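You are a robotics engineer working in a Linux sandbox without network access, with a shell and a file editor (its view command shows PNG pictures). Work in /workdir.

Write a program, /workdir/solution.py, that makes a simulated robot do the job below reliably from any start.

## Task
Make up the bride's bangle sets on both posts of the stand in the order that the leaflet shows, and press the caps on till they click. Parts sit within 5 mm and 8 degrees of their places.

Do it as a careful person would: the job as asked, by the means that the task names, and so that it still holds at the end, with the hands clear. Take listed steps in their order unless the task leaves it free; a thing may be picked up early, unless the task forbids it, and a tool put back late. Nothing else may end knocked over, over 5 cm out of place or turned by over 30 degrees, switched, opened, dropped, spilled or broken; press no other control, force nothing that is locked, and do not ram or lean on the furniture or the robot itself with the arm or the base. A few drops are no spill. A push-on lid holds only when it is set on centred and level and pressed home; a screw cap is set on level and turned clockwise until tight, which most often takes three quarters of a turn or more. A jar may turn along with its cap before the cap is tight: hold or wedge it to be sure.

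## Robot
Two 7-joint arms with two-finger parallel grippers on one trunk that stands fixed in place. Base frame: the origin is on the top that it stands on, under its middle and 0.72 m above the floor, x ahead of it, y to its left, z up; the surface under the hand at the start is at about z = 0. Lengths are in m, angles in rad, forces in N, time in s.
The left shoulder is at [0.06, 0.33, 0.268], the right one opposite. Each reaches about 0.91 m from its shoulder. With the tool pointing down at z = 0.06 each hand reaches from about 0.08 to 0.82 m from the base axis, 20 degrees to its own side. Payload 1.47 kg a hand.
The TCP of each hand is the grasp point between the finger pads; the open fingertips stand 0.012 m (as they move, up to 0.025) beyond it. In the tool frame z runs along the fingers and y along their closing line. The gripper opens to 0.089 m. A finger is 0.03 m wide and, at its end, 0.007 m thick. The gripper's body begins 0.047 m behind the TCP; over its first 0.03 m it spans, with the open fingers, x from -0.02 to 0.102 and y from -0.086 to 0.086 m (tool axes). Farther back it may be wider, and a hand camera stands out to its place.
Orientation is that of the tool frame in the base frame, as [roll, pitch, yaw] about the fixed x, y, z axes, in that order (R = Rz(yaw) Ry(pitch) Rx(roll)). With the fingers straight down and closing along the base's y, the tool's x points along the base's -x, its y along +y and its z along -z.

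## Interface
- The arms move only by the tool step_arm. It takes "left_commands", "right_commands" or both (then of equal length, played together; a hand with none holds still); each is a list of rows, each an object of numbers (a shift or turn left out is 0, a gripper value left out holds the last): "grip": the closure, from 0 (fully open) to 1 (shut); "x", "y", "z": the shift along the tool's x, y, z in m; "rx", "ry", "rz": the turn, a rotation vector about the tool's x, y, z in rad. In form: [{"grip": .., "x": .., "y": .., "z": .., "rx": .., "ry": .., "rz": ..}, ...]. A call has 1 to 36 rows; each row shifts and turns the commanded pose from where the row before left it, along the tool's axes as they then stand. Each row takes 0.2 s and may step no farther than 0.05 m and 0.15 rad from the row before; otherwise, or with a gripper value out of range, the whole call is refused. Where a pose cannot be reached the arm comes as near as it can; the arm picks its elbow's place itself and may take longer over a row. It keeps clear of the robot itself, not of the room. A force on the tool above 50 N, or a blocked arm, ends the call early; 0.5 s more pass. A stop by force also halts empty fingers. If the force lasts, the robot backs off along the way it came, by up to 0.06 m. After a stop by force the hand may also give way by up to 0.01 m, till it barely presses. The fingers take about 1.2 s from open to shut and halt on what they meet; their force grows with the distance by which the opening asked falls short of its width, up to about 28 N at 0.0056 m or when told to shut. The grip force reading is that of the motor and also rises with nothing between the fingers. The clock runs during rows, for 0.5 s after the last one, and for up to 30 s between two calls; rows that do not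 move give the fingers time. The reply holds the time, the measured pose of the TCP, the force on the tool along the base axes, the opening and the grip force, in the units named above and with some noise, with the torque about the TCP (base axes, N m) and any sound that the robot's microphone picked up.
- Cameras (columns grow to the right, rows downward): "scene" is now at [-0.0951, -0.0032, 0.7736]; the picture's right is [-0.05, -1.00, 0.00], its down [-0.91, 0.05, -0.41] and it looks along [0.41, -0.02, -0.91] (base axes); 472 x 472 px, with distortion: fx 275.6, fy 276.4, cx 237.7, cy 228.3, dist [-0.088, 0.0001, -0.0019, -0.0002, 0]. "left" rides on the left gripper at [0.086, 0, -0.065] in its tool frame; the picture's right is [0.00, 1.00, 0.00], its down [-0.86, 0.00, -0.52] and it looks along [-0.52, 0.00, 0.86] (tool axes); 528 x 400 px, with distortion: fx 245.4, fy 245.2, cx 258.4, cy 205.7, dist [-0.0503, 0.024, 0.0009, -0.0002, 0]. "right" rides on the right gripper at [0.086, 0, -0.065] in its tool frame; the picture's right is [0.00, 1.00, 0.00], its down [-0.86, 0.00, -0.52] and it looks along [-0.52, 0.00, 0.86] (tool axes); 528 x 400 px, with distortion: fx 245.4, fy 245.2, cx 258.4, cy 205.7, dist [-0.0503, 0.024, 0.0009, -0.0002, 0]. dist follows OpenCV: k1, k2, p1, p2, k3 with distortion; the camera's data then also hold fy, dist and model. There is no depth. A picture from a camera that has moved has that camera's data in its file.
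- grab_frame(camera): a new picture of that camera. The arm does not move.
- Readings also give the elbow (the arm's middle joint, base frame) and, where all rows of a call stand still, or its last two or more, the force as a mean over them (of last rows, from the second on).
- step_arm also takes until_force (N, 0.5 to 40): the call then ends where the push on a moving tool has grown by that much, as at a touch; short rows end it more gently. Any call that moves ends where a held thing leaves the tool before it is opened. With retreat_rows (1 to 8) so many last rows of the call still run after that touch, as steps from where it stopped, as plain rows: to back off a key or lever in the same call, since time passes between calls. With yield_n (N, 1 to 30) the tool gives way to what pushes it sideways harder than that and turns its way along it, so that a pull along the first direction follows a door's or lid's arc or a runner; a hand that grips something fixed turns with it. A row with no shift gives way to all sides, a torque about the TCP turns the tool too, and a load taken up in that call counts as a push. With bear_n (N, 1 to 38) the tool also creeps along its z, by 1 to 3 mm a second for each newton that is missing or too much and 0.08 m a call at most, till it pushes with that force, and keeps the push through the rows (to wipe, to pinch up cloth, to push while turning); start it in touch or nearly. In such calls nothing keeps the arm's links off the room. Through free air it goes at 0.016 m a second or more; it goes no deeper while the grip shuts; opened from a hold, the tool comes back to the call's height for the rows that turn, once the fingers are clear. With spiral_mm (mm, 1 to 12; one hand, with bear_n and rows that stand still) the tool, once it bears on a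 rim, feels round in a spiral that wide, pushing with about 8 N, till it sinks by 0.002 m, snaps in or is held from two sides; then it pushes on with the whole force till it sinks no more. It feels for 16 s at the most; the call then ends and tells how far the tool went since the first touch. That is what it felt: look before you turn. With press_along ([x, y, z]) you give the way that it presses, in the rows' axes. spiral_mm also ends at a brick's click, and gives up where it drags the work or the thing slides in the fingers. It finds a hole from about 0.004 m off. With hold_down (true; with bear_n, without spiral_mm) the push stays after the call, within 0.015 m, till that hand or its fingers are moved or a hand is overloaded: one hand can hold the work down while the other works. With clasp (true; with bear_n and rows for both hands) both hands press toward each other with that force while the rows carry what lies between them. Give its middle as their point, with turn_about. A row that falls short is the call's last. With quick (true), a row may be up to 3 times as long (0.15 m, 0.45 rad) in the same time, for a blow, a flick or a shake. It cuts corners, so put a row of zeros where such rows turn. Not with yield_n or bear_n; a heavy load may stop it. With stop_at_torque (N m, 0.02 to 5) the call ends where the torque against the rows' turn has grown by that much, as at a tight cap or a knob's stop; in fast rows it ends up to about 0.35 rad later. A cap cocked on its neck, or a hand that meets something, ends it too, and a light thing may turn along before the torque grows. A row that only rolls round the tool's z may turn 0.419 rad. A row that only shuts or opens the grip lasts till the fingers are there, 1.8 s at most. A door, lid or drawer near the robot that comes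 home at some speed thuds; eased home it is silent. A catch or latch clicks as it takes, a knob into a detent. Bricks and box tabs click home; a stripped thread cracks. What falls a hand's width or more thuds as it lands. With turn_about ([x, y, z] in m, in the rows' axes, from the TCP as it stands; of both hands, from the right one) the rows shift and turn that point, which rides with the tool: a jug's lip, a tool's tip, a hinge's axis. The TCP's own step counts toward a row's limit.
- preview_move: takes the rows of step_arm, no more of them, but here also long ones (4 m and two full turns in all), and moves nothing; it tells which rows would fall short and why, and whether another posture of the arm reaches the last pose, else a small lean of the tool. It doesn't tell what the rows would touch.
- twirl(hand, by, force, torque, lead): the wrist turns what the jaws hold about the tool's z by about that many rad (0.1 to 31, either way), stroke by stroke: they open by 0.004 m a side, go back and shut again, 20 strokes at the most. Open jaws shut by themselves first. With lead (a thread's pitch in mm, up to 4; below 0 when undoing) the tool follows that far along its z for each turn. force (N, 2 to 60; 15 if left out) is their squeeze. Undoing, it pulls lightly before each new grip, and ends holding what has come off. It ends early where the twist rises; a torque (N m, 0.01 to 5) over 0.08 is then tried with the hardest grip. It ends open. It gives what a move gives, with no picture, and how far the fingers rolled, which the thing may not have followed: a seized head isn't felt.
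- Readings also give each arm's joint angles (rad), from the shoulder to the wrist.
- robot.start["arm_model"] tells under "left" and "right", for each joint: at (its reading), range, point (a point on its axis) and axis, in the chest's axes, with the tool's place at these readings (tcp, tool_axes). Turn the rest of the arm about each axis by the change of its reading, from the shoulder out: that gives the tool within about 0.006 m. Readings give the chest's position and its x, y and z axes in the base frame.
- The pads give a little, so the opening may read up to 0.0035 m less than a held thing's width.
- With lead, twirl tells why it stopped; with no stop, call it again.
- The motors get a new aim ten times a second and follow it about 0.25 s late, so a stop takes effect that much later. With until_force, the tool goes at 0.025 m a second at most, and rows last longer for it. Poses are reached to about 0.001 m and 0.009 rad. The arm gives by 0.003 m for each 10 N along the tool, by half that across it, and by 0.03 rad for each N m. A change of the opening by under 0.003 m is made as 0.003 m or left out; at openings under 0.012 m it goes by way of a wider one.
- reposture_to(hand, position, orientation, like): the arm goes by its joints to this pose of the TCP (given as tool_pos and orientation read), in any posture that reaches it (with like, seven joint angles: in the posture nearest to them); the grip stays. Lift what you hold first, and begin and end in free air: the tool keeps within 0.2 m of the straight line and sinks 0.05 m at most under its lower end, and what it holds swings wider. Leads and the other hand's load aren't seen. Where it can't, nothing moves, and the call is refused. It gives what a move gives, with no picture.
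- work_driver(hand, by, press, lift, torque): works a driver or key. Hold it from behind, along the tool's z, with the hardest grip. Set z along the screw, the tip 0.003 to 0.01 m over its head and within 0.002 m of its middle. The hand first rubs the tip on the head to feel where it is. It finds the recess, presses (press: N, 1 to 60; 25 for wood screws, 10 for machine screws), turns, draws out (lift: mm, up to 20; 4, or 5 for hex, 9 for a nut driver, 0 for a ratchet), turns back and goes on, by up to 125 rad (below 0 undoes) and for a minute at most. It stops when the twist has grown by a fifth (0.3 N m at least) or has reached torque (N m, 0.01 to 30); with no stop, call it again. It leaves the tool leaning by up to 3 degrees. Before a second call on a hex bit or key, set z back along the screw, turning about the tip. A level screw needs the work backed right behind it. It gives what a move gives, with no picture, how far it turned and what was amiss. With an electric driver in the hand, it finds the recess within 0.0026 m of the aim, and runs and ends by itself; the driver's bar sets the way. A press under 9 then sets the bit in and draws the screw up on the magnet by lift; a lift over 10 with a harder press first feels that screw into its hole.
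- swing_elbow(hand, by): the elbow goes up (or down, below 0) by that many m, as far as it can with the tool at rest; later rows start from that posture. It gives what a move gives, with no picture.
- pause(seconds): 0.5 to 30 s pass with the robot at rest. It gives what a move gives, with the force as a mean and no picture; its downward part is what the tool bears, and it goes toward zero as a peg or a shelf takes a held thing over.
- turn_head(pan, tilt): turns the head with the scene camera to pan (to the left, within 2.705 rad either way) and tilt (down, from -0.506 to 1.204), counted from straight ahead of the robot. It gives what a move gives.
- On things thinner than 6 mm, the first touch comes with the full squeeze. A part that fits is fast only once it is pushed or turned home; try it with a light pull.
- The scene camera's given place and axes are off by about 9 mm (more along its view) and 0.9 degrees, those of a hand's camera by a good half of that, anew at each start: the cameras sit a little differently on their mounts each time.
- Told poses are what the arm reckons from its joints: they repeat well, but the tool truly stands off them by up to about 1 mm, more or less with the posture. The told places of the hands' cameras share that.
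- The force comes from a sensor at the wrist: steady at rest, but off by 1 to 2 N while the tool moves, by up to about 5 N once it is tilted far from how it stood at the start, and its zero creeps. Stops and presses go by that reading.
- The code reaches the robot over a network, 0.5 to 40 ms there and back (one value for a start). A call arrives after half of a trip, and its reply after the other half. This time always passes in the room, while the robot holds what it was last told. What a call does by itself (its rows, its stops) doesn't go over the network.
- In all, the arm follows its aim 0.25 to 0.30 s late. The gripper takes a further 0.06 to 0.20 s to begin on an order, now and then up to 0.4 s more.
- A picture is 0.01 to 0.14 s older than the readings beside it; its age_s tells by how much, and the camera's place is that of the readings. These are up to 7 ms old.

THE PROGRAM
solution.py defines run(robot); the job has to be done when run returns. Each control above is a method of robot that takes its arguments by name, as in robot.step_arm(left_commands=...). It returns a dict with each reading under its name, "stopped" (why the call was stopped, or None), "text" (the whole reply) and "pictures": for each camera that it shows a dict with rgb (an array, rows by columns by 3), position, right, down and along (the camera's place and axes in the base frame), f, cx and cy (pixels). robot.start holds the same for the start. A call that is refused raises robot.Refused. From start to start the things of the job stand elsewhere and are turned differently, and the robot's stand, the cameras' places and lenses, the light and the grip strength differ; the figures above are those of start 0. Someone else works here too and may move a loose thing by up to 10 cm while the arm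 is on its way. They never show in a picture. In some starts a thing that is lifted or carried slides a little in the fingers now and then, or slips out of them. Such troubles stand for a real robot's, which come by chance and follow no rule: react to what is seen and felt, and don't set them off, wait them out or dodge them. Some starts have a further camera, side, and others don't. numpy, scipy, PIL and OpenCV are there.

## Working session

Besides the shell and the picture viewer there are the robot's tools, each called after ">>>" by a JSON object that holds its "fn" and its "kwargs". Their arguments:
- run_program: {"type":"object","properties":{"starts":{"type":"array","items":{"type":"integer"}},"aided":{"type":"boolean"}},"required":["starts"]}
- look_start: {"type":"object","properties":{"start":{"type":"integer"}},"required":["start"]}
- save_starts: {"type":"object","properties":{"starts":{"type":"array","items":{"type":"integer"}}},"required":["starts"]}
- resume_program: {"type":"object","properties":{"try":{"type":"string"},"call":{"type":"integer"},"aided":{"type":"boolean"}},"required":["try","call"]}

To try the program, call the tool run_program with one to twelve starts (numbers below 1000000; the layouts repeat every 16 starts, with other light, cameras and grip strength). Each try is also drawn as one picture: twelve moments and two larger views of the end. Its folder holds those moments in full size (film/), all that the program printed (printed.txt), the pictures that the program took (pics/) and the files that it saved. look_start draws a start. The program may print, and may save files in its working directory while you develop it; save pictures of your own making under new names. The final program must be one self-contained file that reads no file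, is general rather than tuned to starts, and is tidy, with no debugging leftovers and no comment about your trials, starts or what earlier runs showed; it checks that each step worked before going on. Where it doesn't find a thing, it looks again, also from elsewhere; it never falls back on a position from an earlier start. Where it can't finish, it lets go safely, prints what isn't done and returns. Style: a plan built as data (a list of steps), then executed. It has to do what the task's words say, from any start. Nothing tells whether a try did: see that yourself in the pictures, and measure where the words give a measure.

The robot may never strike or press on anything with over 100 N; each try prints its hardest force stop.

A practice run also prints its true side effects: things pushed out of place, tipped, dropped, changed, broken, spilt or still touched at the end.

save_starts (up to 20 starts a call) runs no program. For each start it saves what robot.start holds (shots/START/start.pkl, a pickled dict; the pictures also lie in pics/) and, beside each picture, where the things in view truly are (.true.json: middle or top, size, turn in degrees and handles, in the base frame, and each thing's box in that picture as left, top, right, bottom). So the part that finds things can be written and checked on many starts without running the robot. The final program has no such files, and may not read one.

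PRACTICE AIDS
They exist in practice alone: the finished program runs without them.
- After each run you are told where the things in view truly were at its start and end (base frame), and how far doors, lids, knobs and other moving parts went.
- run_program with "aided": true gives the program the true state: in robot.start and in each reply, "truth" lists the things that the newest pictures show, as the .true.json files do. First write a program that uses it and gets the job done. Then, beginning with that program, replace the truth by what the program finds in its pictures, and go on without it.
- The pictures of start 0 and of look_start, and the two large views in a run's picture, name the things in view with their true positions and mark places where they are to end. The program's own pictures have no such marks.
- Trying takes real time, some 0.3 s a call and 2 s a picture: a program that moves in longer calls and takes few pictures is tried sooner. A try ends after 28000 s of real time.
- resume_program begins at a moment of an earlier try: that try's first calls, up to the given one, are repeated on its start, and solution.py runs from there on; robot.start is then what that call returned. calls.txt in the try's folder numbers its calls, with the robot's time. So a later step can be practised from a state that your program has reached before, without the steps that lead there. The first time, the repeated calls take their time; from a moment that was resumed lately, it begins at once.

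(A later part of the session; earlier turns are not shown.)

```bash
cd /workdir && cat src/a_head.py src/b_arm.py
```

```text
"""Make up the bridal bangle sets on both posts of the stand and press the caps on.

The plan is a list of steps, each of which is carried out and checked: the hand cameras find the stand,
read the order of the bangles off the leaflet and find the loose parts; then the parts go on one by one.
Lengths are in metres, angles in radians and forces in newtons, in the robot's base frame.
"""
from collections import Counter
from contextlib import suppress
from dataclasses import dataclass, field
from itertools import product
from typing import Callable

import cv2
import numpy as np
from scipy import ndimage
from scipy.optimize import least_squares
from scipy.sparse.csgraph import dijkstra
from scipy.spatial.transform import Rotation

HANDS = ("left", "right")
UP = np.array([0.0, 0.0, 1.0])

# The kit.
LAYERS = 6
HEIGHT = {"gold": 0.016, "red": 0.012, "green": 0.012, "pearl": 0.012, "cap": 0.026}
BANGLE_OUTER, BANGLE_RIM, BANGLE_INNER = 0.031, 0.0303, 0.0272
CAP_RADIUS, CAP_RIM, KNOB_RADIUS, KNOB_CROWN = 0.030, 0.004, 0.0112, 0.008
PLATE_HALF, PLATE_TOP = (0.05, 0.11), 0.020
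POST_SPACING, POST_RADIUS, POST_SHOULDER, CROWN_RADIUS, POST_TOP = 0.116, 0.026, 0.097, 0.0215, 0.103
PIN_RADIUS, PIN_TOP = 0.0051, 0.114
LEAFLET_WIDTH, LEAFLET_HEIGHT, LEAFLET_LEAN = 0.425, 0.265, 0.52


class Trouble(Exception):
    """A move or a check did not come out as it should."""


# ---------------------------------------------------------------- geometry

def norm(v):
    return np.linalg.norm(v, axis=-1)


def unit(v):
    return v / norm(v)[..., None]


def wrap(angle):
    return (angle + np.pi) % (2 * np.pi) - np.pi


def at_height(point, z):
    return np.array([point[0], point[1], z])


def apply(R, v):
    return (R @ np.asarray(v)[..., None])[..., 0]


def rot(axis, angle):
    """Rotation matrices about a base axis (0, 1 or 2), one for each angle."""
    angle = np.asarray(angle, float)
    i, j = (axis + 1) % 3, (axis + 2) % 3
    R = np.zeros(angle.shape + (3, 3))
    R[..., axis, axis] = 1
    R[..., i, i] = R[..., j, j] = np.cos(angle)
    R[..., j, i] = np.sin(angle)
    R[..., i, j] = -R[..., j, i]
    return R


def spin(rotvec):
    return Rotation.from_rotvec(rotvec).as_matrix()


def tool_down(yaw, lean=0.0):
    """Fingers down with the camera towards the heading yaw, leaning about the closing line."""
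    return rot(2, yaw) @ np.diag([1.0, -1.0, -1.0]) @ rot(1, lean)


def box_gap(points, centre, half, yaw=0.0):
    d = np.abs((points - centre) @ rot(2, yaw)) - half
    return norm(np.maximum(d, 0)) + np.minimum(d.max(-1), 0)


def column_gap(points, centre, radius, top):
    side, above = norm(points[..., :2] - centre[:2]) - radius, points[..., 2] - top
    return np.hypot(np.maximum(side, 0), np.maximum(above, 0)) + np.minimum(np.maximum(side, above), 0)


def balls_gap(centres_a, radii_a, centres_b, radii_b):
    """The least gap between two sets of balls, for a batch of such sets."""
    square = ((centres_a ** 2).sum(-1)[..., :, None] + (centres_b ** 2).sum(-1)[..., None, :]
              - 2 * centres_a @ np.swapaxes(centres_b, -1, -2))
    return (np.sqrt(np.maximum(square, 0)) - radii_a[:, None] - radii_b).min((-1, -2))


def ball_chain(*corners):
    """Balls (x, y, z, radius) strung closely along a line through the given ones."""
    balls = [np.array(corners[0], float)]
    for a, b in zip(np.array(corners), np.array(corners[1:])):
        count = int(np.ceil(norm(b[:3] - a[:3]) / min(a[3], b[3])))
        balls.extend(np.linspace(a, b, count + 1)[1:])
    return np.array(balls)


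# ---------------------------------------------------------------- the robot's shape and reach

JOINT_AXES = (2, 1, 2, 1, 2, 1, 2)
# Links 1 to 6 of the right arm as balls, each in its joint's frame; the left arm is their mirror image.
LINK_BALLS = (
    ball_chain((0, 0, -.09, .048), (0, -.012, 0, .05), (0, .07, 0, .05)),
    ball_chain((0, .085, 0, .042), (0, .08, .115, .044), (0, 0, .11, .046), (0, 0, .19, .045)),
    ball_chain((0, .01, .21, .043), (.0525, .025, .293, .045), (.0525, -.03, .293, .045)),
    ball_chain((0, -.07, 0, .043), (-.0775, -.07, .1, .043), (-.0775, 0, .1, .045), (-.0775, 0, .18, .042)),
    ball_chain((0, 0, -.13, .04), (0, -.048, -.06, .036), (0, -.05, 0, .04)),
    ball_chain((0, .005, 0, .043), (-.076, 0, 0, .043), (-.076, 0, .08, .041)),
)
MAST_BALLS = np.vstack([ball_chain((0, 0, .12, .027), (-.148, 0, .66, .027), (-.148, 0, .74, .03)),
                        [(-.125, 0, .8, .085)]])
CAMERA = np.array([0.086, 0, -0.065])      # in the tool frame
SAFE_GAP, EASY_GAP = 0.004, 0.035


def tip_reach(opening):
    """How far the fingertips stand beyond the TCP."""
    return np.interp(opening, (.022, .040, .062, .076, .089), (.0256, .0242, .0211, .0172, .0126))


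def tool_balls(opening, loaded):
    """The gripper with its camera, and with a part in it if loaded, in the tool frame."""
    tip, y = tip_reach(opening), opening / 2
    half = [(x, y + .004, tip - back, .009) for x in (-.008, .008) for back in (.008, .024)]
    half += [(0, y + .01, tip - .045, .018), (0, .035 + .7 * y, -.06, .022),
             (0, .03, -.085, .028), (0, .018, -.12, .039)]
    if loaded:
        half += [(x, .014, .021, .019) for x in (-.014, .014)]
    middle = [(0, 0, -.08, .026), (.086, 0, -.068, .023), (.068, 0, -.095, .016), (.048, 0, -.12, .016)]
    return np.vstack([half, np.array(half) * (1, -1, 1, 1), middle])


class Arm:
    """Kinematics and shape of one arm. Postures come in batches, one row of joint angles each."""

    def __init__(self, start, hand):
        model = start["arm_model"][hand]
        points = np.vstack([model["point"], model["tcp"]])
        self.low, self.high = np.array(model["range"]).T
        self.shoulder = points[0] + start["chest position"]
        self.sign, self.offsets, R = np.ones(7), np.zeros((7, 3)), np.eye(3)
        for i, axis in enumerate(JOINT_AXES):
            self.sign[i] = np.sign(R[:, axis] @ model["axis"][i])
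            R = R @ rot(axis, self.sign[i] * model["at"][i])
            self.offsets[i] = R.T @ (points[i + 1] - points[i])
        self.offsets[2] += self.offsets[1]
        self.offsets[1] = 0
        self.flange = Rotation.from_matrix(R.T @ np.transpose(model["tool_axes"])).as_matrix()
        self.links = [balls * (1, self.sign[0], 1, 1) for balls in LINK_BALLS]

    def frames(self, Q):
        """(position, axes) of the seven joints and of the tool."""
        p, R, frames = np.tile(self.shoulder, (len(Q), 1)), np.eye(3), []
        for i, axis in enumerate(JOINT_AXES):
            R = R @ rot(axis, self.sign[i] * Q[:, i])
            frames.append((p, R))
            p = p + R @ self.offsets[i]
        return frames + [(p, R @ self.flange)]

    def tool(self, Q):
        return self.frames(Q)[-1]

    def slack(self, Q):
        """How far the joint nearest to its end is from it."""
        return np.minimum(Q - self.low, self.high - Q).min(-1)

    def plain(self, Q):
        """Whether postures are within range, with the elbow bent and up and the wrist bent down."""
        return ((self.slack(Q) > 0.05) & (Q[:, 1] > -1.25) & (Q[:, 3] > 0.7) & (Q[:, 5] > 0.03)
                & (np.abs(Q[:, [1, 2, 4]]) < (1.5, 1.8, 2.2)).all(1))

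    def postures(self, positions, axes, step=0.1):
        """Plain postures that reach the poses, and each one's pose index."""
        rolls = np.arange(self.low[6] + 0.25, self.high[6] - 0.25, step)
        index, q7 = np.repeat(np.arange(len(axes)), len(rolls)), np.tile(rolls, len(axes))
        R7 = axes[index] @ self.flange.T
        R6 = R7 @ rot(2, -q7)
        wrist = positions[index] - R7 @ self.offsets[6] - R6 @ self.offsets[5] - self.shoulder
        upper, fore = self.offsets[2:4]
        with np.errstate(invalid="ignore"):
            q4 = np.arccos((norm(wrist) ** 2 - upper @ upper - fore @ fore) / (2 * norm(upper) * norm(fore)))
            q4 += np.arctan2(upper[0], upper[2]) - np.arctan2(fore[0], fore[2])
            in_link4, in_link6 = rot(1, -q4) @ upper + fore, apply(R6.swapaxes(1, 2), wrist)
            spread = np.arccos(in_link4[:, 2] / np.hypot(in_link6[:, 0], in_link6[:, 2]))
        found = []
        for bend in (1, -1):
            q6 = wrap(bend * spread - np.arctan2(in_link6[:, 0], in_link6[:, 2]))
            in_link5 = apply(rot(1, q6), in_link6)
            q5 = wrap(np.arctan2(in_link4[:, 1], in_link4[:, 0]) - np.arctan2(in_link5[:, 1], in_link5[:, 0]))
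            R3 = R6 @ rot(1, -q6) @ rot(2, -q5) @ rot(1, -q4)
            for flip in (1, -1):
                q1 = np.arctan2(flip * R3[:, 1, 2], flip * R3[:, 0, 2])
                q2 = flip * np.arccos(np.clip(R3[:, 2, 2], -1, 1))
                q3 = np.arctan2(flip * R3[:, 2, 1], -flip * R3[:, 2, 0])
                found.append(np.stack([q1, q2, q3, q4, q5, q6, q7], 1) * self.sign)
        Q, index = np.vstack(found), np.tile(index, len(found))
        good = self.plain(Q)
        return Q[good], index[good]

    def follow(self, Q, shift):
        """Where the joints go when rows shift the tool a little: they move as little as they can."""
        start, axes = self.tool(Q)
        for _ in range(3):
            *joints, (p, R) = self.frames(Q)
            spins = np.stack([s * frame[1][:, :, a] for s, a, frame in zip(self.sign, JOINT_AXES, joints)], 1)
            levers = p[:, None] - np.stack([frame[0] for frame in joints], 1)
            Jt = np.concatenate([np.cross(spins, levers), spins], 2)
            error = np.hstack([start + shift - p, np.cross(R, axes, axis=1).sum(2) / 2])
            Q = Q + (Jt @ np.linalg.solve(Jt.swapaxes(1, 2) @ Jt + 1e-5 * np.eye(6), error[..., None]))[..., 0]
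        return Q

    def balls(self, Q, gripper):
        """Centres, radii and link numbers of the balls that cover the arm; the gripper is link 7."""
        frames = self.frames(Q)
        parts = self.links + [gripper]
        centres = [p[:, None] + balls[:, :3] @ R.swapaxes(1, 2)
                   for (p, R), balls in zip(frames[:6] + frames[7:], parts)]
        link = np.repeat(np.arange(1, 8), [len(balls) for balls in parts])
        return np.concatenate(centres, 1), np.vstack(parts)[:, 3], link


class Space:
    """What one arm has to keep clear of, and the search for postures and routes that do."""

    def __init__(self, arm, posture, feet, gripper, room_gap, other_arm, shunned):
        self.arm, self.posture, self.feet, self.gripper = arm, posture, feet, gripper
        self.room_gap, self.other_arm, self.shunned = room_gap, other_arm, shunned

    def gap(self, Q):
        """The least gap of each posture to the robot itself and to the room."""
        if len(Q) > 500:
            return np.concatenate([self.gap(Q[i:i + 500]) for i in range(0, len(Q), 500)])
        centres, radii, link = self.arm.balls(Q, self.gripper)
        gaps = [balls_gap(centres[:, a], radii[a], centres[:, b], radii[b])
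                for a, b in ((link >= 5, link <= 2), (link == 7, (link >= 3) & (link <= 5)))]
        gaps[1] = gaps[1] + 0.01
        outer, moving, bulky = link >= 4, link >= 2, radii > 0.02
        heights = centres[..., 2] - radii
        gaps.append(np.where(bulky | (heights < -0.001), heights, 1).min(1))    # the fingers may skim the bench
        gaps.append((fixture_gap(centres[:, outer], self.feet) - radii[outer]).min(1))
        gaps.append((self.room_gap(centres[:, moving]) - radii[moving]).min(1))
        gaps.append(balls_gap(centres, radii, MAST_BALLS[:, :3], MAST_BALLS[:, 3]))
        gaps.append(balls_gap(centres, radii, *self.other_arm) - 0.03)
        return np.min(gaps, 0)

    def strain(self, Q, gap):
        """How awkward the postures are; infinite where they are not safe."""
        slack = self.arm.slack(Q)
        cost = (5 * np.maximum(1 - gap / EASY_GAP, 0) ** 2 + 2 * np.maximum(1 - slack / 0.3, 0) ** 2
                + 0.2 * Q[:, 2] ** 2 + 0.2 * Q[:, 4] ** 2 + 0.05 * Q[:, 6] ** 2 + np.maximum(Q[:, 1], 0) * Q[:, 2] ** 4
                + 3 * np.maximum(1.1 - Q[:, 3], 0) + 6 * np.maximum(-1 - Q[:, 1], 0))
        for posture in self.shunned:
            cost += 5 * (np.abs(Q - posture).max(1) < 0.3)
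        return np.where((gap > SAFE_GAP) & self.arm.plain(Q), cost, np.inf)

    def approaches(self, positions, axes, extra_cost, ways_out=()):
        """Ways to reach one of the tool poses, best first, as (cost, pose index, postures).

        ways_out are the straight shifts that lead from each pose back to where its approach begins;
        the postures run from that beginning to the pose.
        """
        Q, index = self.arm.postures(positions, axes)
        if not len(Q):
            return []
        cost, track = self.strain(Q, self.gap(Q)), Q[:, None]
        order = np.lexsort((cost, index))
        rank = np.arange(len(Q)) - np.searchsorted(index[order], index[order])
        keep = order[(rank < 12) & np.isfinite(cost[order])]
        for shifts in ways_out:
            count = int(np.ceil(norm(shifts).max() / 0.03))
            for _ in range(count):
                if not len(keep):
                    return []
                track, index, cost = track[keep], index[keep], cost[keep]
                Q = self.arm.follow(track[:, 0], shifts[index] / count)
                smooth = np.abs(Q - track[:, 0]).max(1) < 0.35
                track = np.concatenate([Q[:, None], track], 1)
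                cost = np.maximum(cost, self.strain(Q, self.gap(Q)))
                keep = np.flatnonzero(smooth & np.isfinite(cost))
        cost = cost + extra_cost[index] + 0.1 * np.abs(track[:, 0] - self.posture).max(1)
        keep = keep[np.argsort(cost[keep])]
        firsts = np.sort(np.unique(index[keep], return_index=True)[1])
        return [(cost[k], index[k], track[k]) for k in keep[firsts]]

    def route(self, start, goal):
        """Postures to go through to the goal, with the tool kept high and pointing down; None if none."""
        ends = np.array([start, goal])
        end_gaps, (end_positions, end_axes) = self.gap(ends), self.arm.tool(ends)
        lowest = min(0.16, end_positions[:, 2].min() - 0.005)
        flattest = max(-0.9, end_axes[:, 2, 2].max() + 0.05)

        def free(a, b):
            Q = np.linspace(a, b, 3 + int(np.abs(b - a).max() / 0.05))
            p, R = self.arm.tool(Q)
            from_ends = np.abs(Q[:, None] - ends).max(2)
            wanted = np.minimum((end_gaps - 0.003 + 0.01 * from_ends).min(1), 0.015)
            return (p[:, 2].min() > lowest and R[:, 2, 2].max() < flattest
                    and norm(p - np.linspace(p[0], p[-1], len(p))).max() < 0.14
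                    and p[:, 2].min() > min(p[0, 2], p[-1, 2]) - 0.035 and (self.gap(Q) > wanted).all())

        if end_gaps[1] < 0:
            return None
        if free(start, goal):
            return [goal]
        nodes = np.vstack([ends, self.waypoints(ends)])
        apart = norm((nodes[:, None] - nodes) * (1, 1, 1, 1, 0.7, 0.7, 0.4))
        length = np.where(apart < 2.5, apart + 0.2 * apart ** 2 + 0.4, 0)
        checked = set()
        for _ in range(1000):
            before = dijkstra(length, indices=0, return_predecessors=True)[1]
            if before[1] < 0:
                break
            path = [1]
            while path[0]:
                path.insert(0, before[path[0]])
            for a, b in zip(path, path[1:]):
                if (a, b) not in checked and not free(nodes[a], nodes[b]):
                    length[a, b] = length[b, a] = 0
                checked.add((a, b))
            if length[path[:-1], path[1:]].all():
                return list(nodes[path[1:]])
        return None

    def waypoints(self, ends):
        """Clear postures for a route to pass through: near its ends, between them and all around."""
        rng = np.random.default_rng(len(self.shunned))
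        near = np.repeat(ends, 50, 0)
        shifts = rng.uniform((-.03, -.03, 0), (.03, .03, .05), (len(near), 3))
        for _ in range(4):
            near = self.arm.follow(near, shifts)
        between = np.linspace(*ends, 80) + rng.normal(0, 0.15, (80, 7))
        around = rng.uniform((-2.6, -1.1, -.3, 1.3, 0, 0, -2), (2.6, 0.5, .3, 2.8, 0, 0, 2), (250, 7))
        around[:, 5] = np.pi - around[:, 1] - around[:, 3]
        Q = np.vstack([near, between, around])
        gap = self.gap(Q)
        return Q[(gap > 0.015) & (self.strain(Q, gap) < 5) & (self.arm.tool(Q)[0][:, 2] > 0.17)]


def fixture_gap(points, feet):
    """Distance to the fixed parts of the robot: the foot of the mast and the feet of the arms."""
    gaps = [column_gap(points, np.zeros(3), 0.049, 0.06),
            box_gap(points, np.array([-0.012, 0, 0.095]), (0.082, 0.027, 0.027)),
            box_gap(points, np.array([-0.04, -0.01, 0.07]), (0.075, 0.045, 0.03))]
    for foot in feet:
        gaps += [column_gap(points, foot, 0.048, 0.2), column_gap(points, foot, 0.065, 0.012),
                 box_gap(points, at_height(foot, 0.03) - (0.07, 0, 0), (0.035, 0.025, 0.03))]
    return np.min(gaps, 0)
```

```bash
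cd /workdir && cat src/c_see.py
```

```text
# ---------------------------------------------------------------- pictures

class View:
    """One picture with its camera. mount corrects the camera's place: a shift and a turn in its own axes."""

    def __init__(self, picture, mount=np.zeros(6)):
        self.rgb = np.asarray(picture["rgb"], np.float32)
        self.focal = np.array([picture["f"], picture.get("fy", picture["f"])])
        self.centre = np.array([picture["cx"], picture["cy"]])
        self.lens = np.array(picture.get("dist", np.zeros(5)), float)
        axes = np.transpose([picture["right"], picture["down"], picture["along"]])
        self.told = np.array(picture["position"]), Rotation.from_matrix(axes).as_matrix()
        self.edge_fields = {}
        self.remount(mount)

    def remount(self, mount):
        position, axes = self.told
        self.eye, self.axes = position + axes @ mount[:3], axes @ spin(mount[3:])
        return self

    def project(self, points):
        """Pixels of points; those out of the lens's field land far outside the picture."""
        local = (points - self.eye) @ self.axes
        depth = np.maximum(local[..., 2], 1e-3)
        x, y = np.clip(local[..., 0] / depth, -9, 9), np.clip(local[..., 1] / depth, -9, 9)
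        k1, k2, p1, p2, k3 = self.lens
        r2 = np.minimum(x * x + y * y, 2.5)
        scale = 1 + r2 * (k1 + r2 * (k2 + r2 * k3)) + 2 * (p1 * y + p2 * x)
        return np.stack([x * scale + p2 * r2, y * scale + p1 * r2], -1) * self.focal + self.centre

    def frames(self, points, border=3):
        pixels = self.project(points)
        return ((pixels > border) & (pixels < np.array(self.rgb.shape[1::-1]) - 1 - border)).all(-1)

    def colours(self, points):
        return read_pixels(self.rgb, self.project(points))

    def white(self):
        """The tone of the brighter half of the picture, which is mostly bench top."""
        shades = tones(self.rgb[::4, ::4])
        return np.median(shades[shades[..., 0] >= np.median(shades[..., 0])], 0)

    def edge_match(self, points, tangents, blur):
        """How well the picture's edges run through the points along the tangents, from -1 to 1."""
        if blur not in self.edge_fields:
            self.edge_fields[blur] = edge_field(self.rgb, blur)
        pixels = self.project(points)
        dx, dy = np.moveaxis(self.project(points + 1e-3 * tangents) - pixels, -1, 0)
        edges = read_pixels(self.edge_fields[blur], pixels)
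        return (edges[..., 0] * (dy * dy - dx * dx) - edges[..., 1] * 2 * dx * dy) / (dx * dx + dy * dy + 1e-9)


def read_pixels(image, pixels):
    flat = pixels.reshape(-1, 2).astype(np.float32)
    rows = np.resize(flat, (len(flat) // 1024 + 1, 1024, 2))
    values = cv2.remap(image, rows, None, cv2.INTER_LINEAR).reshape(-1, image.shape[2])
    return values[:len(flat)].reshape(pixels.shape[:-1] + image.shape[2:])


def tones(rgb):
    """Lightness, redness and yellowness on a log scale, where light and colour cast only add a constant."""
    r, g, b = np.moveaxis(np.log(rgb + 8), -1, 0)
    return np.stack([(r + g + b) / 3, r - g, g - b], -1)


def edge_field(rgb, blur, faint=0.06):
    """Edges as the cosine and sine of twice their normal's angle, scaled from 0 (none) to 1 (strong)."""
    smooth = cv2.GaussianBlur(2 * rgb - rgb.mean(2, keepdims=True), (0, 0), blur)    # colour outweighs shadow
    gx, gy = (cv2.Scharr(smooth, -1, 1 - i, i, scale=1 / 32) for i in (0, 1))
    xx, xy, yy = (gx * gx).mean(2), (gx * gy).mean(2), (gy * gy).mean(2)
    strength = np.sqrt(xx + yy) + 1e-6
    floor = faint * (cv2.GaussianBlur(rgb.mean(2), (0, 0), 6) + 30) / np.hypot(blur, 1)
    return (np.dstack([xx - yy, 2 * xy]) / (strength * (strength + floor))[..., None]).astype(np.float32)


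def grid(*axes):
    return np.stack(np.meshgrid(*axes, indexing="ij"), -1)


def climb(score, start, spans, steps, rounds=5, tries=3):
    """The best place within the spans round start: a grid search, then ever finer steps from its peaks."""
    steps = np.array(steps, float)
    places = start + grid(*(step * np.arange(-round(span / step), round(span / step) + 1)
                            for span, step in zip(spans, steps)))
    flat = places.reshape(-1, len(steps))
    scores = np.concatenate([score(flat[i:i + 1000], True) for i in range(0, len(flat), 1000)])
    peaks = np.flatnonzero(scores == ndimage.maximum_filter(scores.reshape(places.shape[:-1]), 3).ravel())
    around = grid(*[(0, -1, 1)] * len(steps)).reshape(-1, len(steps)) * steps
    best = flat[peaks[np.argsort(-scores[peaks])[:tries]]]
    for turn in range(1, rounds + 1):
        near = best[:, None] + around * 0.6 ** turn
        scores = score(near.reshape(-1, len(steps)), False).reshape(near.shape[:2])
        best = near[np.arange(len(best)), scores.argmax(1)]
    return best[scores.max(1).argmax()], scores.max()


# ---------------------------------------------------------------- round things

GOOD_MATCH = 0.35
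OUTER, INNER, WHOLE = 1, -1, 0      # where a rim shows: on the wall that faces out or in, or all round


def rims(kind):
    """The circular edges of a thing as (radius, height above its foot, where it shows)."""
    if kind == "post":
        return ((PIN_RADIUS, PIN_TOP, WHOLE), (PIN_RADIUS, POST_TOP, OUTER),
                (CROWN_RADIUS, POST_TOP, WHOLE), (POST_RADIUS, POST_SHOULDER, WHOLE))
    if kind == "cap":
        return (CAP_RADIUS, CAP_RIM, INNER), (CAP_RADIUS, 0.6 * CAP_RIM, OUTER), (KNOB_CROWN, HEIGHT[kind], INNER)
    return ((BANGLE_RIM, HEIGHT[kind], WHOLE), (BANGLE_INNER, HEIGHT[kind], WHOLE),
            (BANGLE_RIM, 0, OUTER), (BANGLE_INNER, 0, INNER))


def spokes(axis, count=48):
    """Directions all round an axis that stands roughly upright."""
    angles = np.arange(count)[:, None] * 2 * np.pi / count
    across = unit(np.cross((0.0, 1.0, 0.0), axis))[..., None, :]
    return np.cos(angles) * across + np.sin(angles) * np.cross(axis[..., None, :], across)


def rim_match(view, kind, feet, axes, blur):
    """How well the picture's edges fit a round thing, for a batch of its poses."""
    out = spokes(axes)
    tangents = np.cross(axes[..., None, :], out)
    total = count = 0
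    for radius, height, side in rims(kind):
        points = (feet + height * axes)[:, None] + radius * out
        facing = (unit(view.eye - points) * out).sum(-1)
        weight = np.clip(0.5 + 10 * side * facing, 0, 1) if side else np.ones_like(facing)
        total, count = total + (weight * view.edge_match(points, tangents, blur)).sum(1), count + weight.sum(1)
    return total / count


def fit_upright(view, kind, foot, span):
    """Where a round thing stands near foot, at that height, and how well it fits there."""
    def score(places, coarse):
        return rim_match(view, kind, np.insert(places, 2, foot[2], 1), UP, 1.2 if coarse else 0.7)

    step = 1.6 * norm(foot + UP * rims(kind)[0][1] - view.eye) / view.focal[0]
    place, match = climb(score, foot[:2], (span, span), (step, step))
    return at_height(place, foot[2]), match


def fit_post(view, near, span):
    """How well a post fits near a place, where it stands and what shows at its top: "post" or "cap"."""
    fits = [(*fit_upright(view, top, at_height(near, z), span), top) for top, z in (("post", 0), ("cap", POST_TOP))]
    foot, match, top = max(fits, key=lambda fit: fit[1])
    return match, at_height(foot, 0), top


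def fit_posts(view, near):
    """Both posts of a stand that may have been shifted and turned a little; None unless both show."""
    best_match, best = GOOD_MATCH, None
    for first in near:
        guesses = near + fit_post(view, first, 0.11)[1] - first
        matches, posts, _ = zip(*(fit_post(view, guess, 0.035) for guess in guesses))
        if min(matches) > best_match and abs(norm(posts[1] - posts[0]) - POST_SPACING) < 0.01:
            best_match, best = min(matches), np.array(posts)
    return best


def is_purple(shades):
    light, red, yellow = np.moveaxis(shades, -1, 0)
    return (light < -0.3) & (red - 1.5 * yellow > 0.28) & (yellow < 0.1) & (red > 0.13) & (red < 0.9)


def stack_height(view, foot):
    """How high the bangles reach on a post: the level below which its near side is no longer purple."""
    out = spokes(UP)
    out = out[out[:, :2] @ unit((view.eye - foot)[:2]) > 0.7]
    levels = np.arange(POST_SHOULDER, PLATE_TOP - 0.005, -0.001)
    crown = circle_tone(view, at_height(foot, POST_TOP), 0.017)
    wall = foot + POST_RADIUS * out + levels[:, None, None] * UP
    light, red, yellow = np.moveaxis(tones(view.colours(wall)) - crown, -1, 0)
    bare = (red < 0.25) & (yellow < 0.3) & ((light < 0) | (red > -0.15))
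    return levels[np.cumsum(bare.mean(1) - 0.6).argmax()]


def spot_posts(view):
    """Rough places of the posts, from right to left, and how well purple patches fill their outlines."""
    purple = is_purple(tones(cv2.GaussianBlur(view.rgb, (0, 0), 1)) - view.white())
    purple = ndimage.binary_fill_holes(ndimage.binary_opening(purple, iterations=2)).astype(np.float32)[..., None]
    feet = grid(np.arange(-0.1, 0.65, 0.005), np.arange(-1.1, 1.1, 0.005), 0.0).reshape(-1, 3)
    middle = (PLATE_TOP + POST_TOP) / 2 * UP
    feet = feet[read_pixels(purple, view.project(feet + middle))[:, 0] > 0.5]
    out = spokes(UP, 16)
    facing = unit((view.eye - feet)[:, :2]) @ out[:, :2].T
    outline = POST_RADIUS * out - np.clip(facing / 0.3, -1, 1)[..., None] * (POST_TOP - PLATE_TOP) / 2 * UP
    within, without = (read_pixels(purple, view.project(feet[:, None] + middle + scale * outline)).mean((1, 2))
                       for scale in (0.7, 1.35))
    best = np.argsort(without - within)[:1000]
    feet, fill = feet[best], (within - without)[best]
    apart = feet - feet[:, None]
    pairs = np.minimum(fill, fill[:, None]) * (np.abs(norm(apart) - POST_SPACING) < 0.009) * (apart[..., 1] > 0)
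    if not pairs.size:
        return 0.0, None
    return pairs.max(), feet[list(np.unravel_index(pairs.argmax(), pairs.shape))]


def calibrate(views, posts):
    """The mount of a hand camera and the places of the posts, from views of the stand from all round."""
    mount = np.zeros(6)
    for span in (0.02, 0.003):
        sightings = []
        for view in views:
            for post, guess in enumerate(posts):
                foot, match = fit_upright(view.remount(mount), "post", guess, span)
                if match > GOOD_MATCH:
                    sightings.append((view, post, view.project(foot + UP * PIN_TOP)))
        if len(sightings) < 7:
            raise Trouble("the posts were not seen from enough sides")

        def errors(x):
            pins = np.insert(x[6:].reshape(2, 2), 2, PIN_TOP, 1)
            off = [view.remount(x[:6]).project(pins[post]) - pixel for view, post, pixel in sightings]
            spacing = (norm(pins[1] - pins[0]) - POST_SPACING) / 0.0005
            return np.concatenate(off + [x[:3] / 0.008, x[3:6] / 0.012, [spacing]])

        x = least_squares(errors, np.append(mount, posts[:, :2]), loss="soft_l1", x_scale=0.001).x
        mount, posts = x[:6], np.insert(x[6:].reshape(2, 2), 2, 0, 1)
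    if np.quantile(np.abs(errors(x)), 0.9) > 2.5:
        raise Trouble("the pictures of the stand do not agree")
    return mount, posts


def fit_held(view, kind, tool, hold):
    """How a part sits in the fingers, near where it sat, and how well it fits there."""
    def score(holds, coarse):
        moved = np.minimum(np.abs(holds - hold) / (0.004, 0.004, 0.004, 0.1), 1).sum(1)
        return rim_match(view, kind, *held_pose(tool, holds), 1.5 if coarse else 0.8) - 0.04 * moved

    return climb(score, hold, (0.012, 0, 0.007, 0.3), (0.001, 0.001, 0.001, 0.05), rounds=7, tries=5)


def held_pose(tool, hold):
    """Foot and axis of a held part; a hold is its foot in the tool frame and the lean that sets it level."""
    position, axes = tool
    return position + hold[..., :3] @ axes.T, -(axes @ rot(1, -hold[..., 3]))[..., 2]


def name_colour(shades, plain):
    """The kind of bangle that has these tones; plain is the most colour that pearl may show."""
    colours = shades[:, 1:]
    red, yellow = np.median(colours[norm(colours) >= np.quantile(norm(colours), 0.6)], 0)
    if red < -0.25 * plain and yellow > 0:
        return "green"
    if np.hypot(red, yellow) < plain:
        return "pearl"
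    return "gold" if yellow > 0.6 * red else "red"


def bangle_colour(view, foot, axis, white):
    """The kind of a bangle, by its top and by the walls that face the camera."""
    out = spokes(axis)
    facing = (out @ (view.eye - foot) > BANGLE_OUTER)[:, None]
    walls = np.where(facing, BANGLE_OUTER, BANGLE_INNER) * out + 0.007 * axis
    top = (BANGLE_OUTER + BANGLE_INNER) / 2 * out + 0.012 * axis
    return name_colour(tones(view.colours(foot + np.vstack([walls, top[::2]]))) - white, 0.34)


def circle_tone(view, middle, radius):
    return np.median(tones(view.colours(middle + radius * spokes(UP))), 0)


def identify(view, spot):
    """The part that lies at a round spot, or None."""
    ground = circle_tone(view, spot, 0.046)
    light, red, _ = circle_tone(view, spot + CAP_RIM * UP, 0.013) - ground
    kind = "cap" if light < -0.5 and red > 0.27 else "pearl"
    foot, match = fit_upright(view, kind, spot, 0.007)
    if kind != "cap":
        kind = bangle_colour(view, foot, UP, ground)
        foot, match = fit_upright(view, kind, spot, 0.007)
    glare = unit(view.eye - foot)[2] > 0.975
    return Part(Counter({kind: (norm(view.eye - foot) + glare) ** -2}), foot) if match > 0.42 else None


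def round_spots(view, z):
    """Places where the picture, seen from straight above, has edges that run round like a part's."""
    pitch = 0.00125
    along = np.arange(-0.42, 0.42, pitch)
    plan = grid(view.eye[0] + along, view.eye[1] + along, z + 0.008)[:, :, 0]
    edges = edge_field(view.colours(plan), 1.0) * view.frames(plan)[..., None]
    y, x = np.moveaxis(pitch * grid(np.arange(-28, 29), np.arange(-28, 29)), -1, 0)
    band = np.abs(np.hypot(x, y) - 0.030) < 0.0035
    angle = 2 * np.arctan2(y, x)
    votes = sum(cv2.filter2D(edges[..., i], -1, band * wave(angle) / band.sum())
                for i, wave in enumerate((np.cos, np.sin)))
    peaks = (votes == ndimage.maximum_filter(votes, 31)) & (votes > 0.25)
    return plan[peaks] - 0.008 * UP


def fit_stray(views, kind, place, posts):
    """The part near a place that rests on something or hangs on a post's top, by several views; or None."""
    def foot_and_tilt(poses):
        tilts = spin(np.insert(poses[..., 3:], 2, 0, -1))
        return poses[..., :3] - HEIGHT[kind] / 2 * tilts[..., 2], tilts

    def score(poses, coarse):
        feet, tilts = foot_and_tilt(poses)
        return np.mean([rim_match(view, kind, feet, tilts[..., 2], 1.5 if coarse else 0.8) for view in views], 0)

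    # A pose is the part's middle and its turns about x and y.
    guesses = [np.append(at_height(spot, 0.02), (0, 0)) for view in views for spot in round_spots(view, 0.012)
               if norm(spot - place) < 0.17]
    out = spokes(UP)
    for post, (aside, z, tilt) in product(posts, ((0.0135, 0.093, 0.9), (0.007, 0.101, 0.35))):
        hanging = np.hstack([post + aside * out + z * UP, tilt * np.cross(UP, out)[:, :2]])
        guesses.append(hanging[score(hanging, True).argmax()])
    best_match, best = 0.44, None
    for guess in guesses:
        pose, match = climb(score, guess, (.006, .006, .008, .4, .4), (.002, .002, .004, .2, .2))
        if match < best_match - 0.05:
            continue
        pose, match = climb(score, pose, (.002, .002, .004, .35, .35), (.001, .001, .002, .07, .07))
        foot, tilt = foot_and_tilt(pose)
        colours = [bangle_colour(view, foot, tilt[:, 2], view.white()) for view in views]
        if match > best_match and kind in colours + ["cap"] and is_astray(kind, foot, tilt[:, 2], posts):
            best_match, best = match, Part(Counter({kind: 1}), foot, tilt)
    return best


def is_astray(kind, foot, axis, posts):
    """Whether a part can be in this pose, and is then neither flat on the bench nor properly on a post."""
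    rim = foot + BANGLE_RIM * spokes(axis)
    post = min(posts, key=lambda post: norm(post - foot))
    possible = column_gap(rim, post, POST_RADIUS, POST_TOP).min() > -0.002 and rim[:, 2].min() > -0.003
    on_post = norm((post - foot)[:2]) < 0.02 and (kind == "cap" or rim[:, 2].max() < POST_SHOULDER)
    return possible and not on_post and rim[:, 2].max() > 0.009


# ---------------------------------------------------------------- the leaflet

# Places on the card, from 0 to 1; boxes are (left, top, right, bottom).
FIRST_ICON, PANEL_SIZE = (0.234, 0.134), (0.24, 0.29)
CARD_AND_PLAN = ((0, 0, 1, 1), (0.56, 0.734, 0.92, 0.966))
UPPER_PANELS = ((0.26, 0.10, 0.50, 0.39), (0.50, 0.10, 0.74, 0.39), (0.74, 0.10, 0.98, 0.39))


def on_leaflet(poses, marks):
    """Base-frame points of marks (right, down; from 0 to 1) on the leaflet, for a batch of (x, y, yaw)."""
    rise = (1 - marks[..., 1]) * LEAFLET_HEIGHT
    local = np.stack([rise * np.tan(LEAFLET_LEAN), (0.5 - marks[..., 0]) * LEAFLET_WIDTH, rise], -1)
    return local @ rot(2, -poses[..., 2]) + (poses * (1, 1, 0))[..., None, :]


def fit_leaflet(view, guess, spans, boxes):
    """The leaflet's pose near a guess, from the edges of some boxes on it, and how well they fit."""
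    corners = np.array([[(left, top), (right, top), (right, bottom), (left, bottom)]
                        for left, top, right, bottom in boxes])
    sides = np.roll(corners, 1, 1) - corners
    shares = np.linspace(0.06, 0.94, 9)[:, None, None, None]
    marks, onward = ((corners + share * sides).reshape(-1, 2) for share in (shares, shares + 0.01))

    def score(poses, coarse):
        points = on_leaflet(poses, marks)
        return view.edge_match(points, unit(on_leaflet(poses, onward) - points), 3.0 if coarse else 1.2).mean(1)

    return climb(score, guess, spans, (0.006, 0.006, 0.03), rounds=7, tries=6)


def read_order(view, pose):
    """The bangles from the lowest up, by the colour of the icons in panels 2 to 7; None unless all show."""
    patch = grid(*[np.linspace(-0.022, 0.022, 15)] * 2).reshape(-1, 2)
    order = []
    for panel in range(1, 1 + LAYERS):
        middle = np.add(FIRST_ICON, np.multiply(PANEL_SIZE, (panel % 4, panel // 4)))
        icon, paper = (on_leaflet(pose, middle + patch + (aside, 0)) for aside in (0, -0.1 if panel % 4 else 0.09))
        if not view.frames(icon).all():
            return None
        order.append(name_colour(tones(view.colours(icon)) - np.median(tones(view.colours(paper)), 0), 0.17))
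    return order
```

```bash
cd /workdir && cat src/d_rig.py; cat mk.sh; cat t28.py; ls exp
```

```text
# ---------------------------------------------------------------- what is known of the bench

@dataclass(eq=False)
class Part:
    votes: Counter                  # for its kind; a better view has more of them
    foot: np.ndarray                # middle of its underside
    tilt: np.ndarray = field(default_factory=lambda: np.eye(3))
    failures: int = 0

    @property
    def kind(self):
        return self.votes.most_common(1)[0][0]


class Bench:
    """The stand, the leaflet and the loose parts as last seen, and the room that is left to the arms."""

    # The arms stay in a bay round the stand, and above whatever stands on the next bench.
    BEHIND, TO_THE_RIGHT, TO_THE_LEFT = 0.44, 0.585, 0.53

    def __init__(self):
        self.middle = None          # where the stand was first seen
        self.posts = None           # the two posts' axes on the bench top
        self.leaflet = None         # (x, y, yaw) of the middle of its lower edge
        self.parts = []
        self.stacks = ([], [])

    def stand_pose(self):
        along = self.posts[1] - self.posts[0]
        return self.posts.mean(0), np.arctan2(-along[0], along[1])

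    def stack_top(self, post):
        return PLATE_TOP + sum(HEIGHT[kind] for kind in self.stacks[post] if kind != "cap")

    def gap(self, points, but_part=None, but_post=None):
        """Distance from the points to the room and the things in it, but for the one worked on."""
        if self.middle is None:
            return points[..., 2] - LEAFLET_HEIGHT
        local = points - self.middle
        gaps = [self.BEHIND - local[..., 0], local[..., 1] + self.TO_THE_RIGHT,
                box_gap(local, np.array([0, self.TO_THE_LEFT + 1, 0]), (1, 1, 0.085)),
                box_gap(local, np.array([0.5, self.TO_THE_LEFT + 1.09, 0]), (0.3, 1, 0.27)),
                self.leaflet_gap(points), self.stand_gap(points, but_post)]
        low = points[..., 2] < 0.1
        parts_gap = np.ones(low.shape)
        for part in self.parts:
            if part is not but_part:
                gap = column_gap(points[low], part.foot, BANGLE_OUTER, part.foot[2] + HEIGHT[part.kind])
                parts_gap[low] = np.minimum(parts_gap[low], gap + 0.01)
        return np.min(gaps + [parts_gap], 0)

    def stand_gap(self, points, but_post=None):
        middle, yaw = self.stand_pose()
        gaps = [box_gap(points, middle, (*PLATE_HALF, PLATE_TOP - SAFE_GAP), yaw)]
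        for post in {0, 1} - {but_post}:
            top = 0.125 if "cap" in self.stacks[post] else self.stack_top(post) - SAFE_GAP
            gaps += [column_gap(points, self.posts[post], POST_RADIUS, 0.11),
                     column_gap(points, self.posts[post], BANGLE_OUTER, top)]
        return np.min(gaps, 0)

    def leaflet_gap(self, points):
        """The leaflet is a card on a prop. Until it is found, all the back of the bay counts as leaflet."""
        found = self.leaflet is not None
        pose = self.leaflet if found else self.middle + (0.19, 0, 0)
        x, y, z = np.moveaxis((points - at_height(pose, 0)) @ rot(2, pose[2]), -1, 0)
        return np.max([np.abs(y) - (LEAFLET_WIDTH / 2 if found else 0.5), z - LEAFLET_HEIGHT,
                       z * np.sin(LEAFLET_LEAN) - x * np.cos(LEAFLET_LEAN)], 0) - 0.005

    def cells(self, pitch):
        """Points all over the bay's bench top."""
        x, y, _ = self.middle
        return grid(np.arange(-0.04, x + self.BEHIND - 0.02, pitch),
                    np.arange(y - self.TO_THE_RIGHT + 0.02, y + self.TO_THE_LEFT + 0.06, pitch), 0.0).reshape(-1, 3)

    def note(self, seen, overlooked):
        """Take in the parts that a picture shows; forget those that it would show, had they stayed."""
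        for part in seen:
            known = min(self.parts, key=lambda other: norm(other.foot - part.foot), default=None)
            if known is None or norm(known.foot - part.foot) > 0.03:
                self.parts.append(part)
                continue
            known.votes = part.votes + known.votes if norm(known.foot - part.foot) < 0.012 else part.votes
            known.foot = part.foot
            overlooked = [other for other in overlooked if other is not known]
        self.parts = [part for part in self.parts if part not in overlooked]


# ---------------------------------------------------------------- moving the robot

FULL_OPENING = 0.089


class Rig:
    """The robot's controls, put in terms of poses in the base frame and of clear routes."""

    def __init__(self, robot, bench):
        self.robot, self.bench, self.state = robot, bench, robot.start
        self.arms = {hand: Arm(robot.start, hand) for hand in HANDS}
        self.feet = [at_height(arm.shoulder, 0) for arm in self.arms.values()]
        self.loaded = dict.fromkeys(HANDS, False)
        self.mounts = {}            # of the hand cameras that are calibrated
        self.shunned = {hand: [] for hand in HANDS}     # postures that the robot would not go to
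        self.clicked = False        # whether a cap was heard to snap home

    def call(self, control, **arguments):
        """Run one control; returns why it was stopped, or None."""
        try:
            self.state = getattr(self.robot, control)(**arguments)
        except self.robot.Refused as refusal:
            raise Trouble(f"{control} was refused: {refusal}") from None
        self.clicked |= any(sound in str(self.state.get("heard")) for sound in ("snap", "click"))
        return self.state["stopped"]

    def pose(self, hand):
        return (np.array(self.state[f"{hand}_tool_pos"]),
                Rotation.from_euler("xyz", self.state[f"{hand}_orientation"]).as_matrix())

    def joints(self, hand):
        return np.array(self.state[f"{hand}_joint angles"])

    def opening(self, hand):
        return self.state[f"{hand}_grip_width"]

    def force(self, hand):
        return np.array(self.state.get(f"{hand}_mean force", self.state[f"{hand}_force"]))

    def rows(self, hand, rows, **options):
        return self.call("step_arm", **{f"{hand}_commands": rows}, **options)

    def grip(self, hand, opening):
        return self.rows(hand, [{"grip": float(np.clip(1 - opening / FULL_OPENING, 0, 1))}, {}])

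    def move(self, hand, position, axes=None, step=0.03, rest=0, **options):
        """Go straight to a pose, then stand still for some rows; returns why it was stopped, or None."""
        start, R = self.pose(hand)
        turn = np.zeros(3) if axes is None else Rotation.from_matrix(R.T @ axes).as_rotvec()
        count = int(np.clip(np.ceil(max(norm(position - start) / step, norm(turn) / 0.1)), 1, 36 - rest))
        rows = []
        for _ in range(count):
            values = np.concatenate([R.T @ (position - start), turn]) / count
            rows.append(dict(zip(("x", "y", "z", "rx", "ry", "rz"), values.tolist())))
            R = R @ spin(turn / count)
        return self.rows(hand, rows + [{}] * rest, **options)

    def press(self, hand, force, **options):
        self.rows(hand, [{}] * 10, bear_n=force, press_along=(-UP @ self.pose(hand)[1]).tolist(), **options)

    def move_freely(self, hand, position, axes=None, **options):
        """A straight move that has to arrive."""
        stopped = self.move(hand, position, axes, **options)
        if not stopped and norm(self.pose(hand)[0] - position) > 0.004:
            stopped = self.move(hand, position, axes, **options)
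        if stopped or norm(self.pose(hand)[0] - position) > 0.004:
            raise Trouble(stopped or "the arm fell short")

    def rise(self, hand, z=0.165):
        """Go straight up to at least that height."""
        position = self.pose(hand)[0]
        if position[2] < z:
            self.move_freely(hand, at_height(position, z))

    def space(self, hand, opening=None, loaded=None, alone=False, **worked_on):
        """The space that an arm moves in; alone counts only the other arm's shoulder, as when that is parked."""
        opening = self.opening(hand) if opening is None else opening
        gripper = tool_balls(opening, self.loaded[hand] if loaded is None else loaded)
        other = other_hand(hand)
        posture = np.zeros(7) if alone else self.joints(other)
        centres, radii, link = self.arms[other].balls(posture[None], tool_balls(FULL_OPENING, False))
        counted = link <= (2 if alone else 7)
        return Space(self.arms[hand], self.joints(hand), self.feet, gripper,
                     lambda points: self.bench.gap(points, **worked_on), (centres[0, counted], radii[counted]),
                     self.shunned[hand])

    def travel(self, hand, goal):
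        """Take the arm through free air to a posture."""
        route = self.space(hand).route(self.joints(hand), goal)
        if route is None:
            self.shunned[hand].append(goal)
            raise Trouble(f"no clear route for the {hand} arm")
        for posture in route:
            self.reposture(hand, posture)

    def reposture(self, hand, posture, splits=2):
        """Go straight by the joints; a way that the robot refuses is tried again in halves."""
        frames = self.arms[hand].frames(posture[None])
        (position,), (axes,) = frames[-1]
        try:
            stopped = self.call("reposture_to", hand=hand, position=position.tolist(), like=posture.tolist(),
                                orientation=Rotation.from_matrix(axes).as_euler("xyz").tolist())
        except Trouble:
            self.shunned[hand].append(posture)
            if not splits:
                raise
            self.reposture(hand, (self.joints(hand) + posture) / 2, splits - 1)
            return self.reposture(hand, posture, splits - 1)
        if stopped:
            raise Trouble(stopped)
        reached = self.arms[hand].frames(self.joints(hand)[None])
        if max(norm(a[0] - b[0])[0] for a, b in zip(frames, reached)) > 0.04:
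            self.shunned[hand].append(posture)
            raise Trouble(f"the {hand} arm took another posture")

    def reach(self, hand, track):
        """Go to where a track of postures begins, with the other arm out of its way."""
        self.make_room(hand, track)
        self.travel(hand, track[0])
        self.rows(hand, [{}])

    def best_way(self, hands, positions, axes, extra_cost=0.0):
        """The easiest (hand, pose index, postures) to one of the tool poses; None if all are out of reach."""
        extra_cost = extra_cost + np.zeros(len(axes))
        ways = [(cost, hand, index, track) for hand in hands
                for cost, index, track in self.space(hand, alone=True).approaches(positions, axes, extra_cost)[:1]]
        return min(ways, key=lambda way: way[0])[1:] if ways else None

    def make_room(self, hand, postures):
        """Park the other arm, if need be, away from these postures and from the way through them."""
        corners = np.vstack([self.joints(hand), postures])
        sweep = np.vstack([np.linspace(a, b, 2 + int(np.abs(b - a).max() / 0.3))
                           for a, b in zip(corners, corners[1:])])
        gripper = tool_balls(FULL_OPENING, False)
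        centres, radii, _ = self.arms[hand].balls(sweep, gripper)
        swept = centres.reshape(-1, 3), np.tile(radii, len(sweep))
        other = other_hand(hand)
        arm, space = self.arms[other], self.space(other)

        def room_left(posture):
            centres, radii, _ = arm.balls(posture[None], gripper)
            return min(balls_gap(centres[0, 3:], radii[3:], *swept), 0.15)

        now = room_left(self.joints(other))
        if now > 0.07:
            return
        headings, reaches = grid(np.arange(-1.6, 1.7, 0.4), (0.24, 0.36)).reshape(-1, 2).T
        positions = at_height(arm.shoulder, 0.38) + rot(2, headings)[:, :, 0] * reaches[:, None]
        parks = space.approaches(positions, tool_down(headings), 0.3 * np.abs(headings))
        for _, _, (posture,) in sorted(parks, key=lambda park: park[0] - 60 * room_left(park[2][0]))[:4]:
            if room_left(posture) > now + 0.005 and space.route(self.joints(other), posture):
                return self.travel(other, posture)

    def look(self, camera):
        picture = self.robot.grab_frame(camera=camera)["pictures"][camera]
        return View(picture, self.mounts.get(camera, np.zeros(6)))

    def unblocked(self, eye, points, spare=0.0):
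        """Whether parts at the points can be seen from the eye: steeply enough and past all that stands fixed."""
        shares = np.linspace(0, 0.7, 15)[:, None]
        rays = points + shares[..., None] * (eye - points)
        gaps = np.min([self.bench.stand_gap(rays), self.bench.leaflet_gap(rays), fixture_gap(rays, self.feet)], 0)
        steep = norm((eye - points)[:, :2]) + 2 * spare < min(1.2 * eye[2], 0.38)
        return steep & (gaps > (0.012 + spare) * (1 - shares)).all(0)

    def in_sight(self, view, points, spare=0.0):
        """Whether parts at the points show whole, with some room to spare, in a picture just taken."""
        outlines = points[:, None] + (0.035 + spare) * spokes(UP, 8)
        clear = self.unblocked(view.eye, points, spare) & view.frames(outlines).all(1)
        rays, lengths = unit(points - view.eye), norm(points - view.eye)[:, None]
        for hand, arm in self.arms.items():
            (centres,), radii, _ = arm.balls(self.joints(hand)[None], tool_balls(self.opening(hand), False))
            along = rays @ (centres - view.eye).T
            aside = np.sqrt(np.maximum(norm(centres - view.eye) ** 2 - along ** 2, 0))
            clear &= ((along < 0.04) | (aside > radii + (0.02 + spare) * along / lengths)).all(1)
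        return clear


def other_hand(hand):
    return HANDS[1 - HANDS.index(hand)]


#!/bin/sh
if [ "$1" = final ]; then cat src/*.py > solution.py; else cat src/*.py exp/dev.py $1 > solution.py; fi
python3 -c "import solution" && wc -l solution.py
import re,glob,sys,numpy as np
H=[.016,.012,.012,.012,.012,.016]; tops=np.minimum(.02+np.cumsum(H),.097); E=[[] for _ in H]
for f in glob.glob(f'runs/{sys.argv[1]}_start*/log.txt'):
    L=[float(l.split()[3]) for l in open(f) if 'stack_height' in l]
    if len(L)==12:
        for i,v in enumerate(L): E[i//2].append(round((v-tops[i//2])*1e3))
print([(min(e),max(e)) for e in E])
caps.py
dev.py
drops.py
e1.py
e2.py
e3.py
e4.py
e5.py
e6.py
go.py
inject.py
kin.py
lib.py
```

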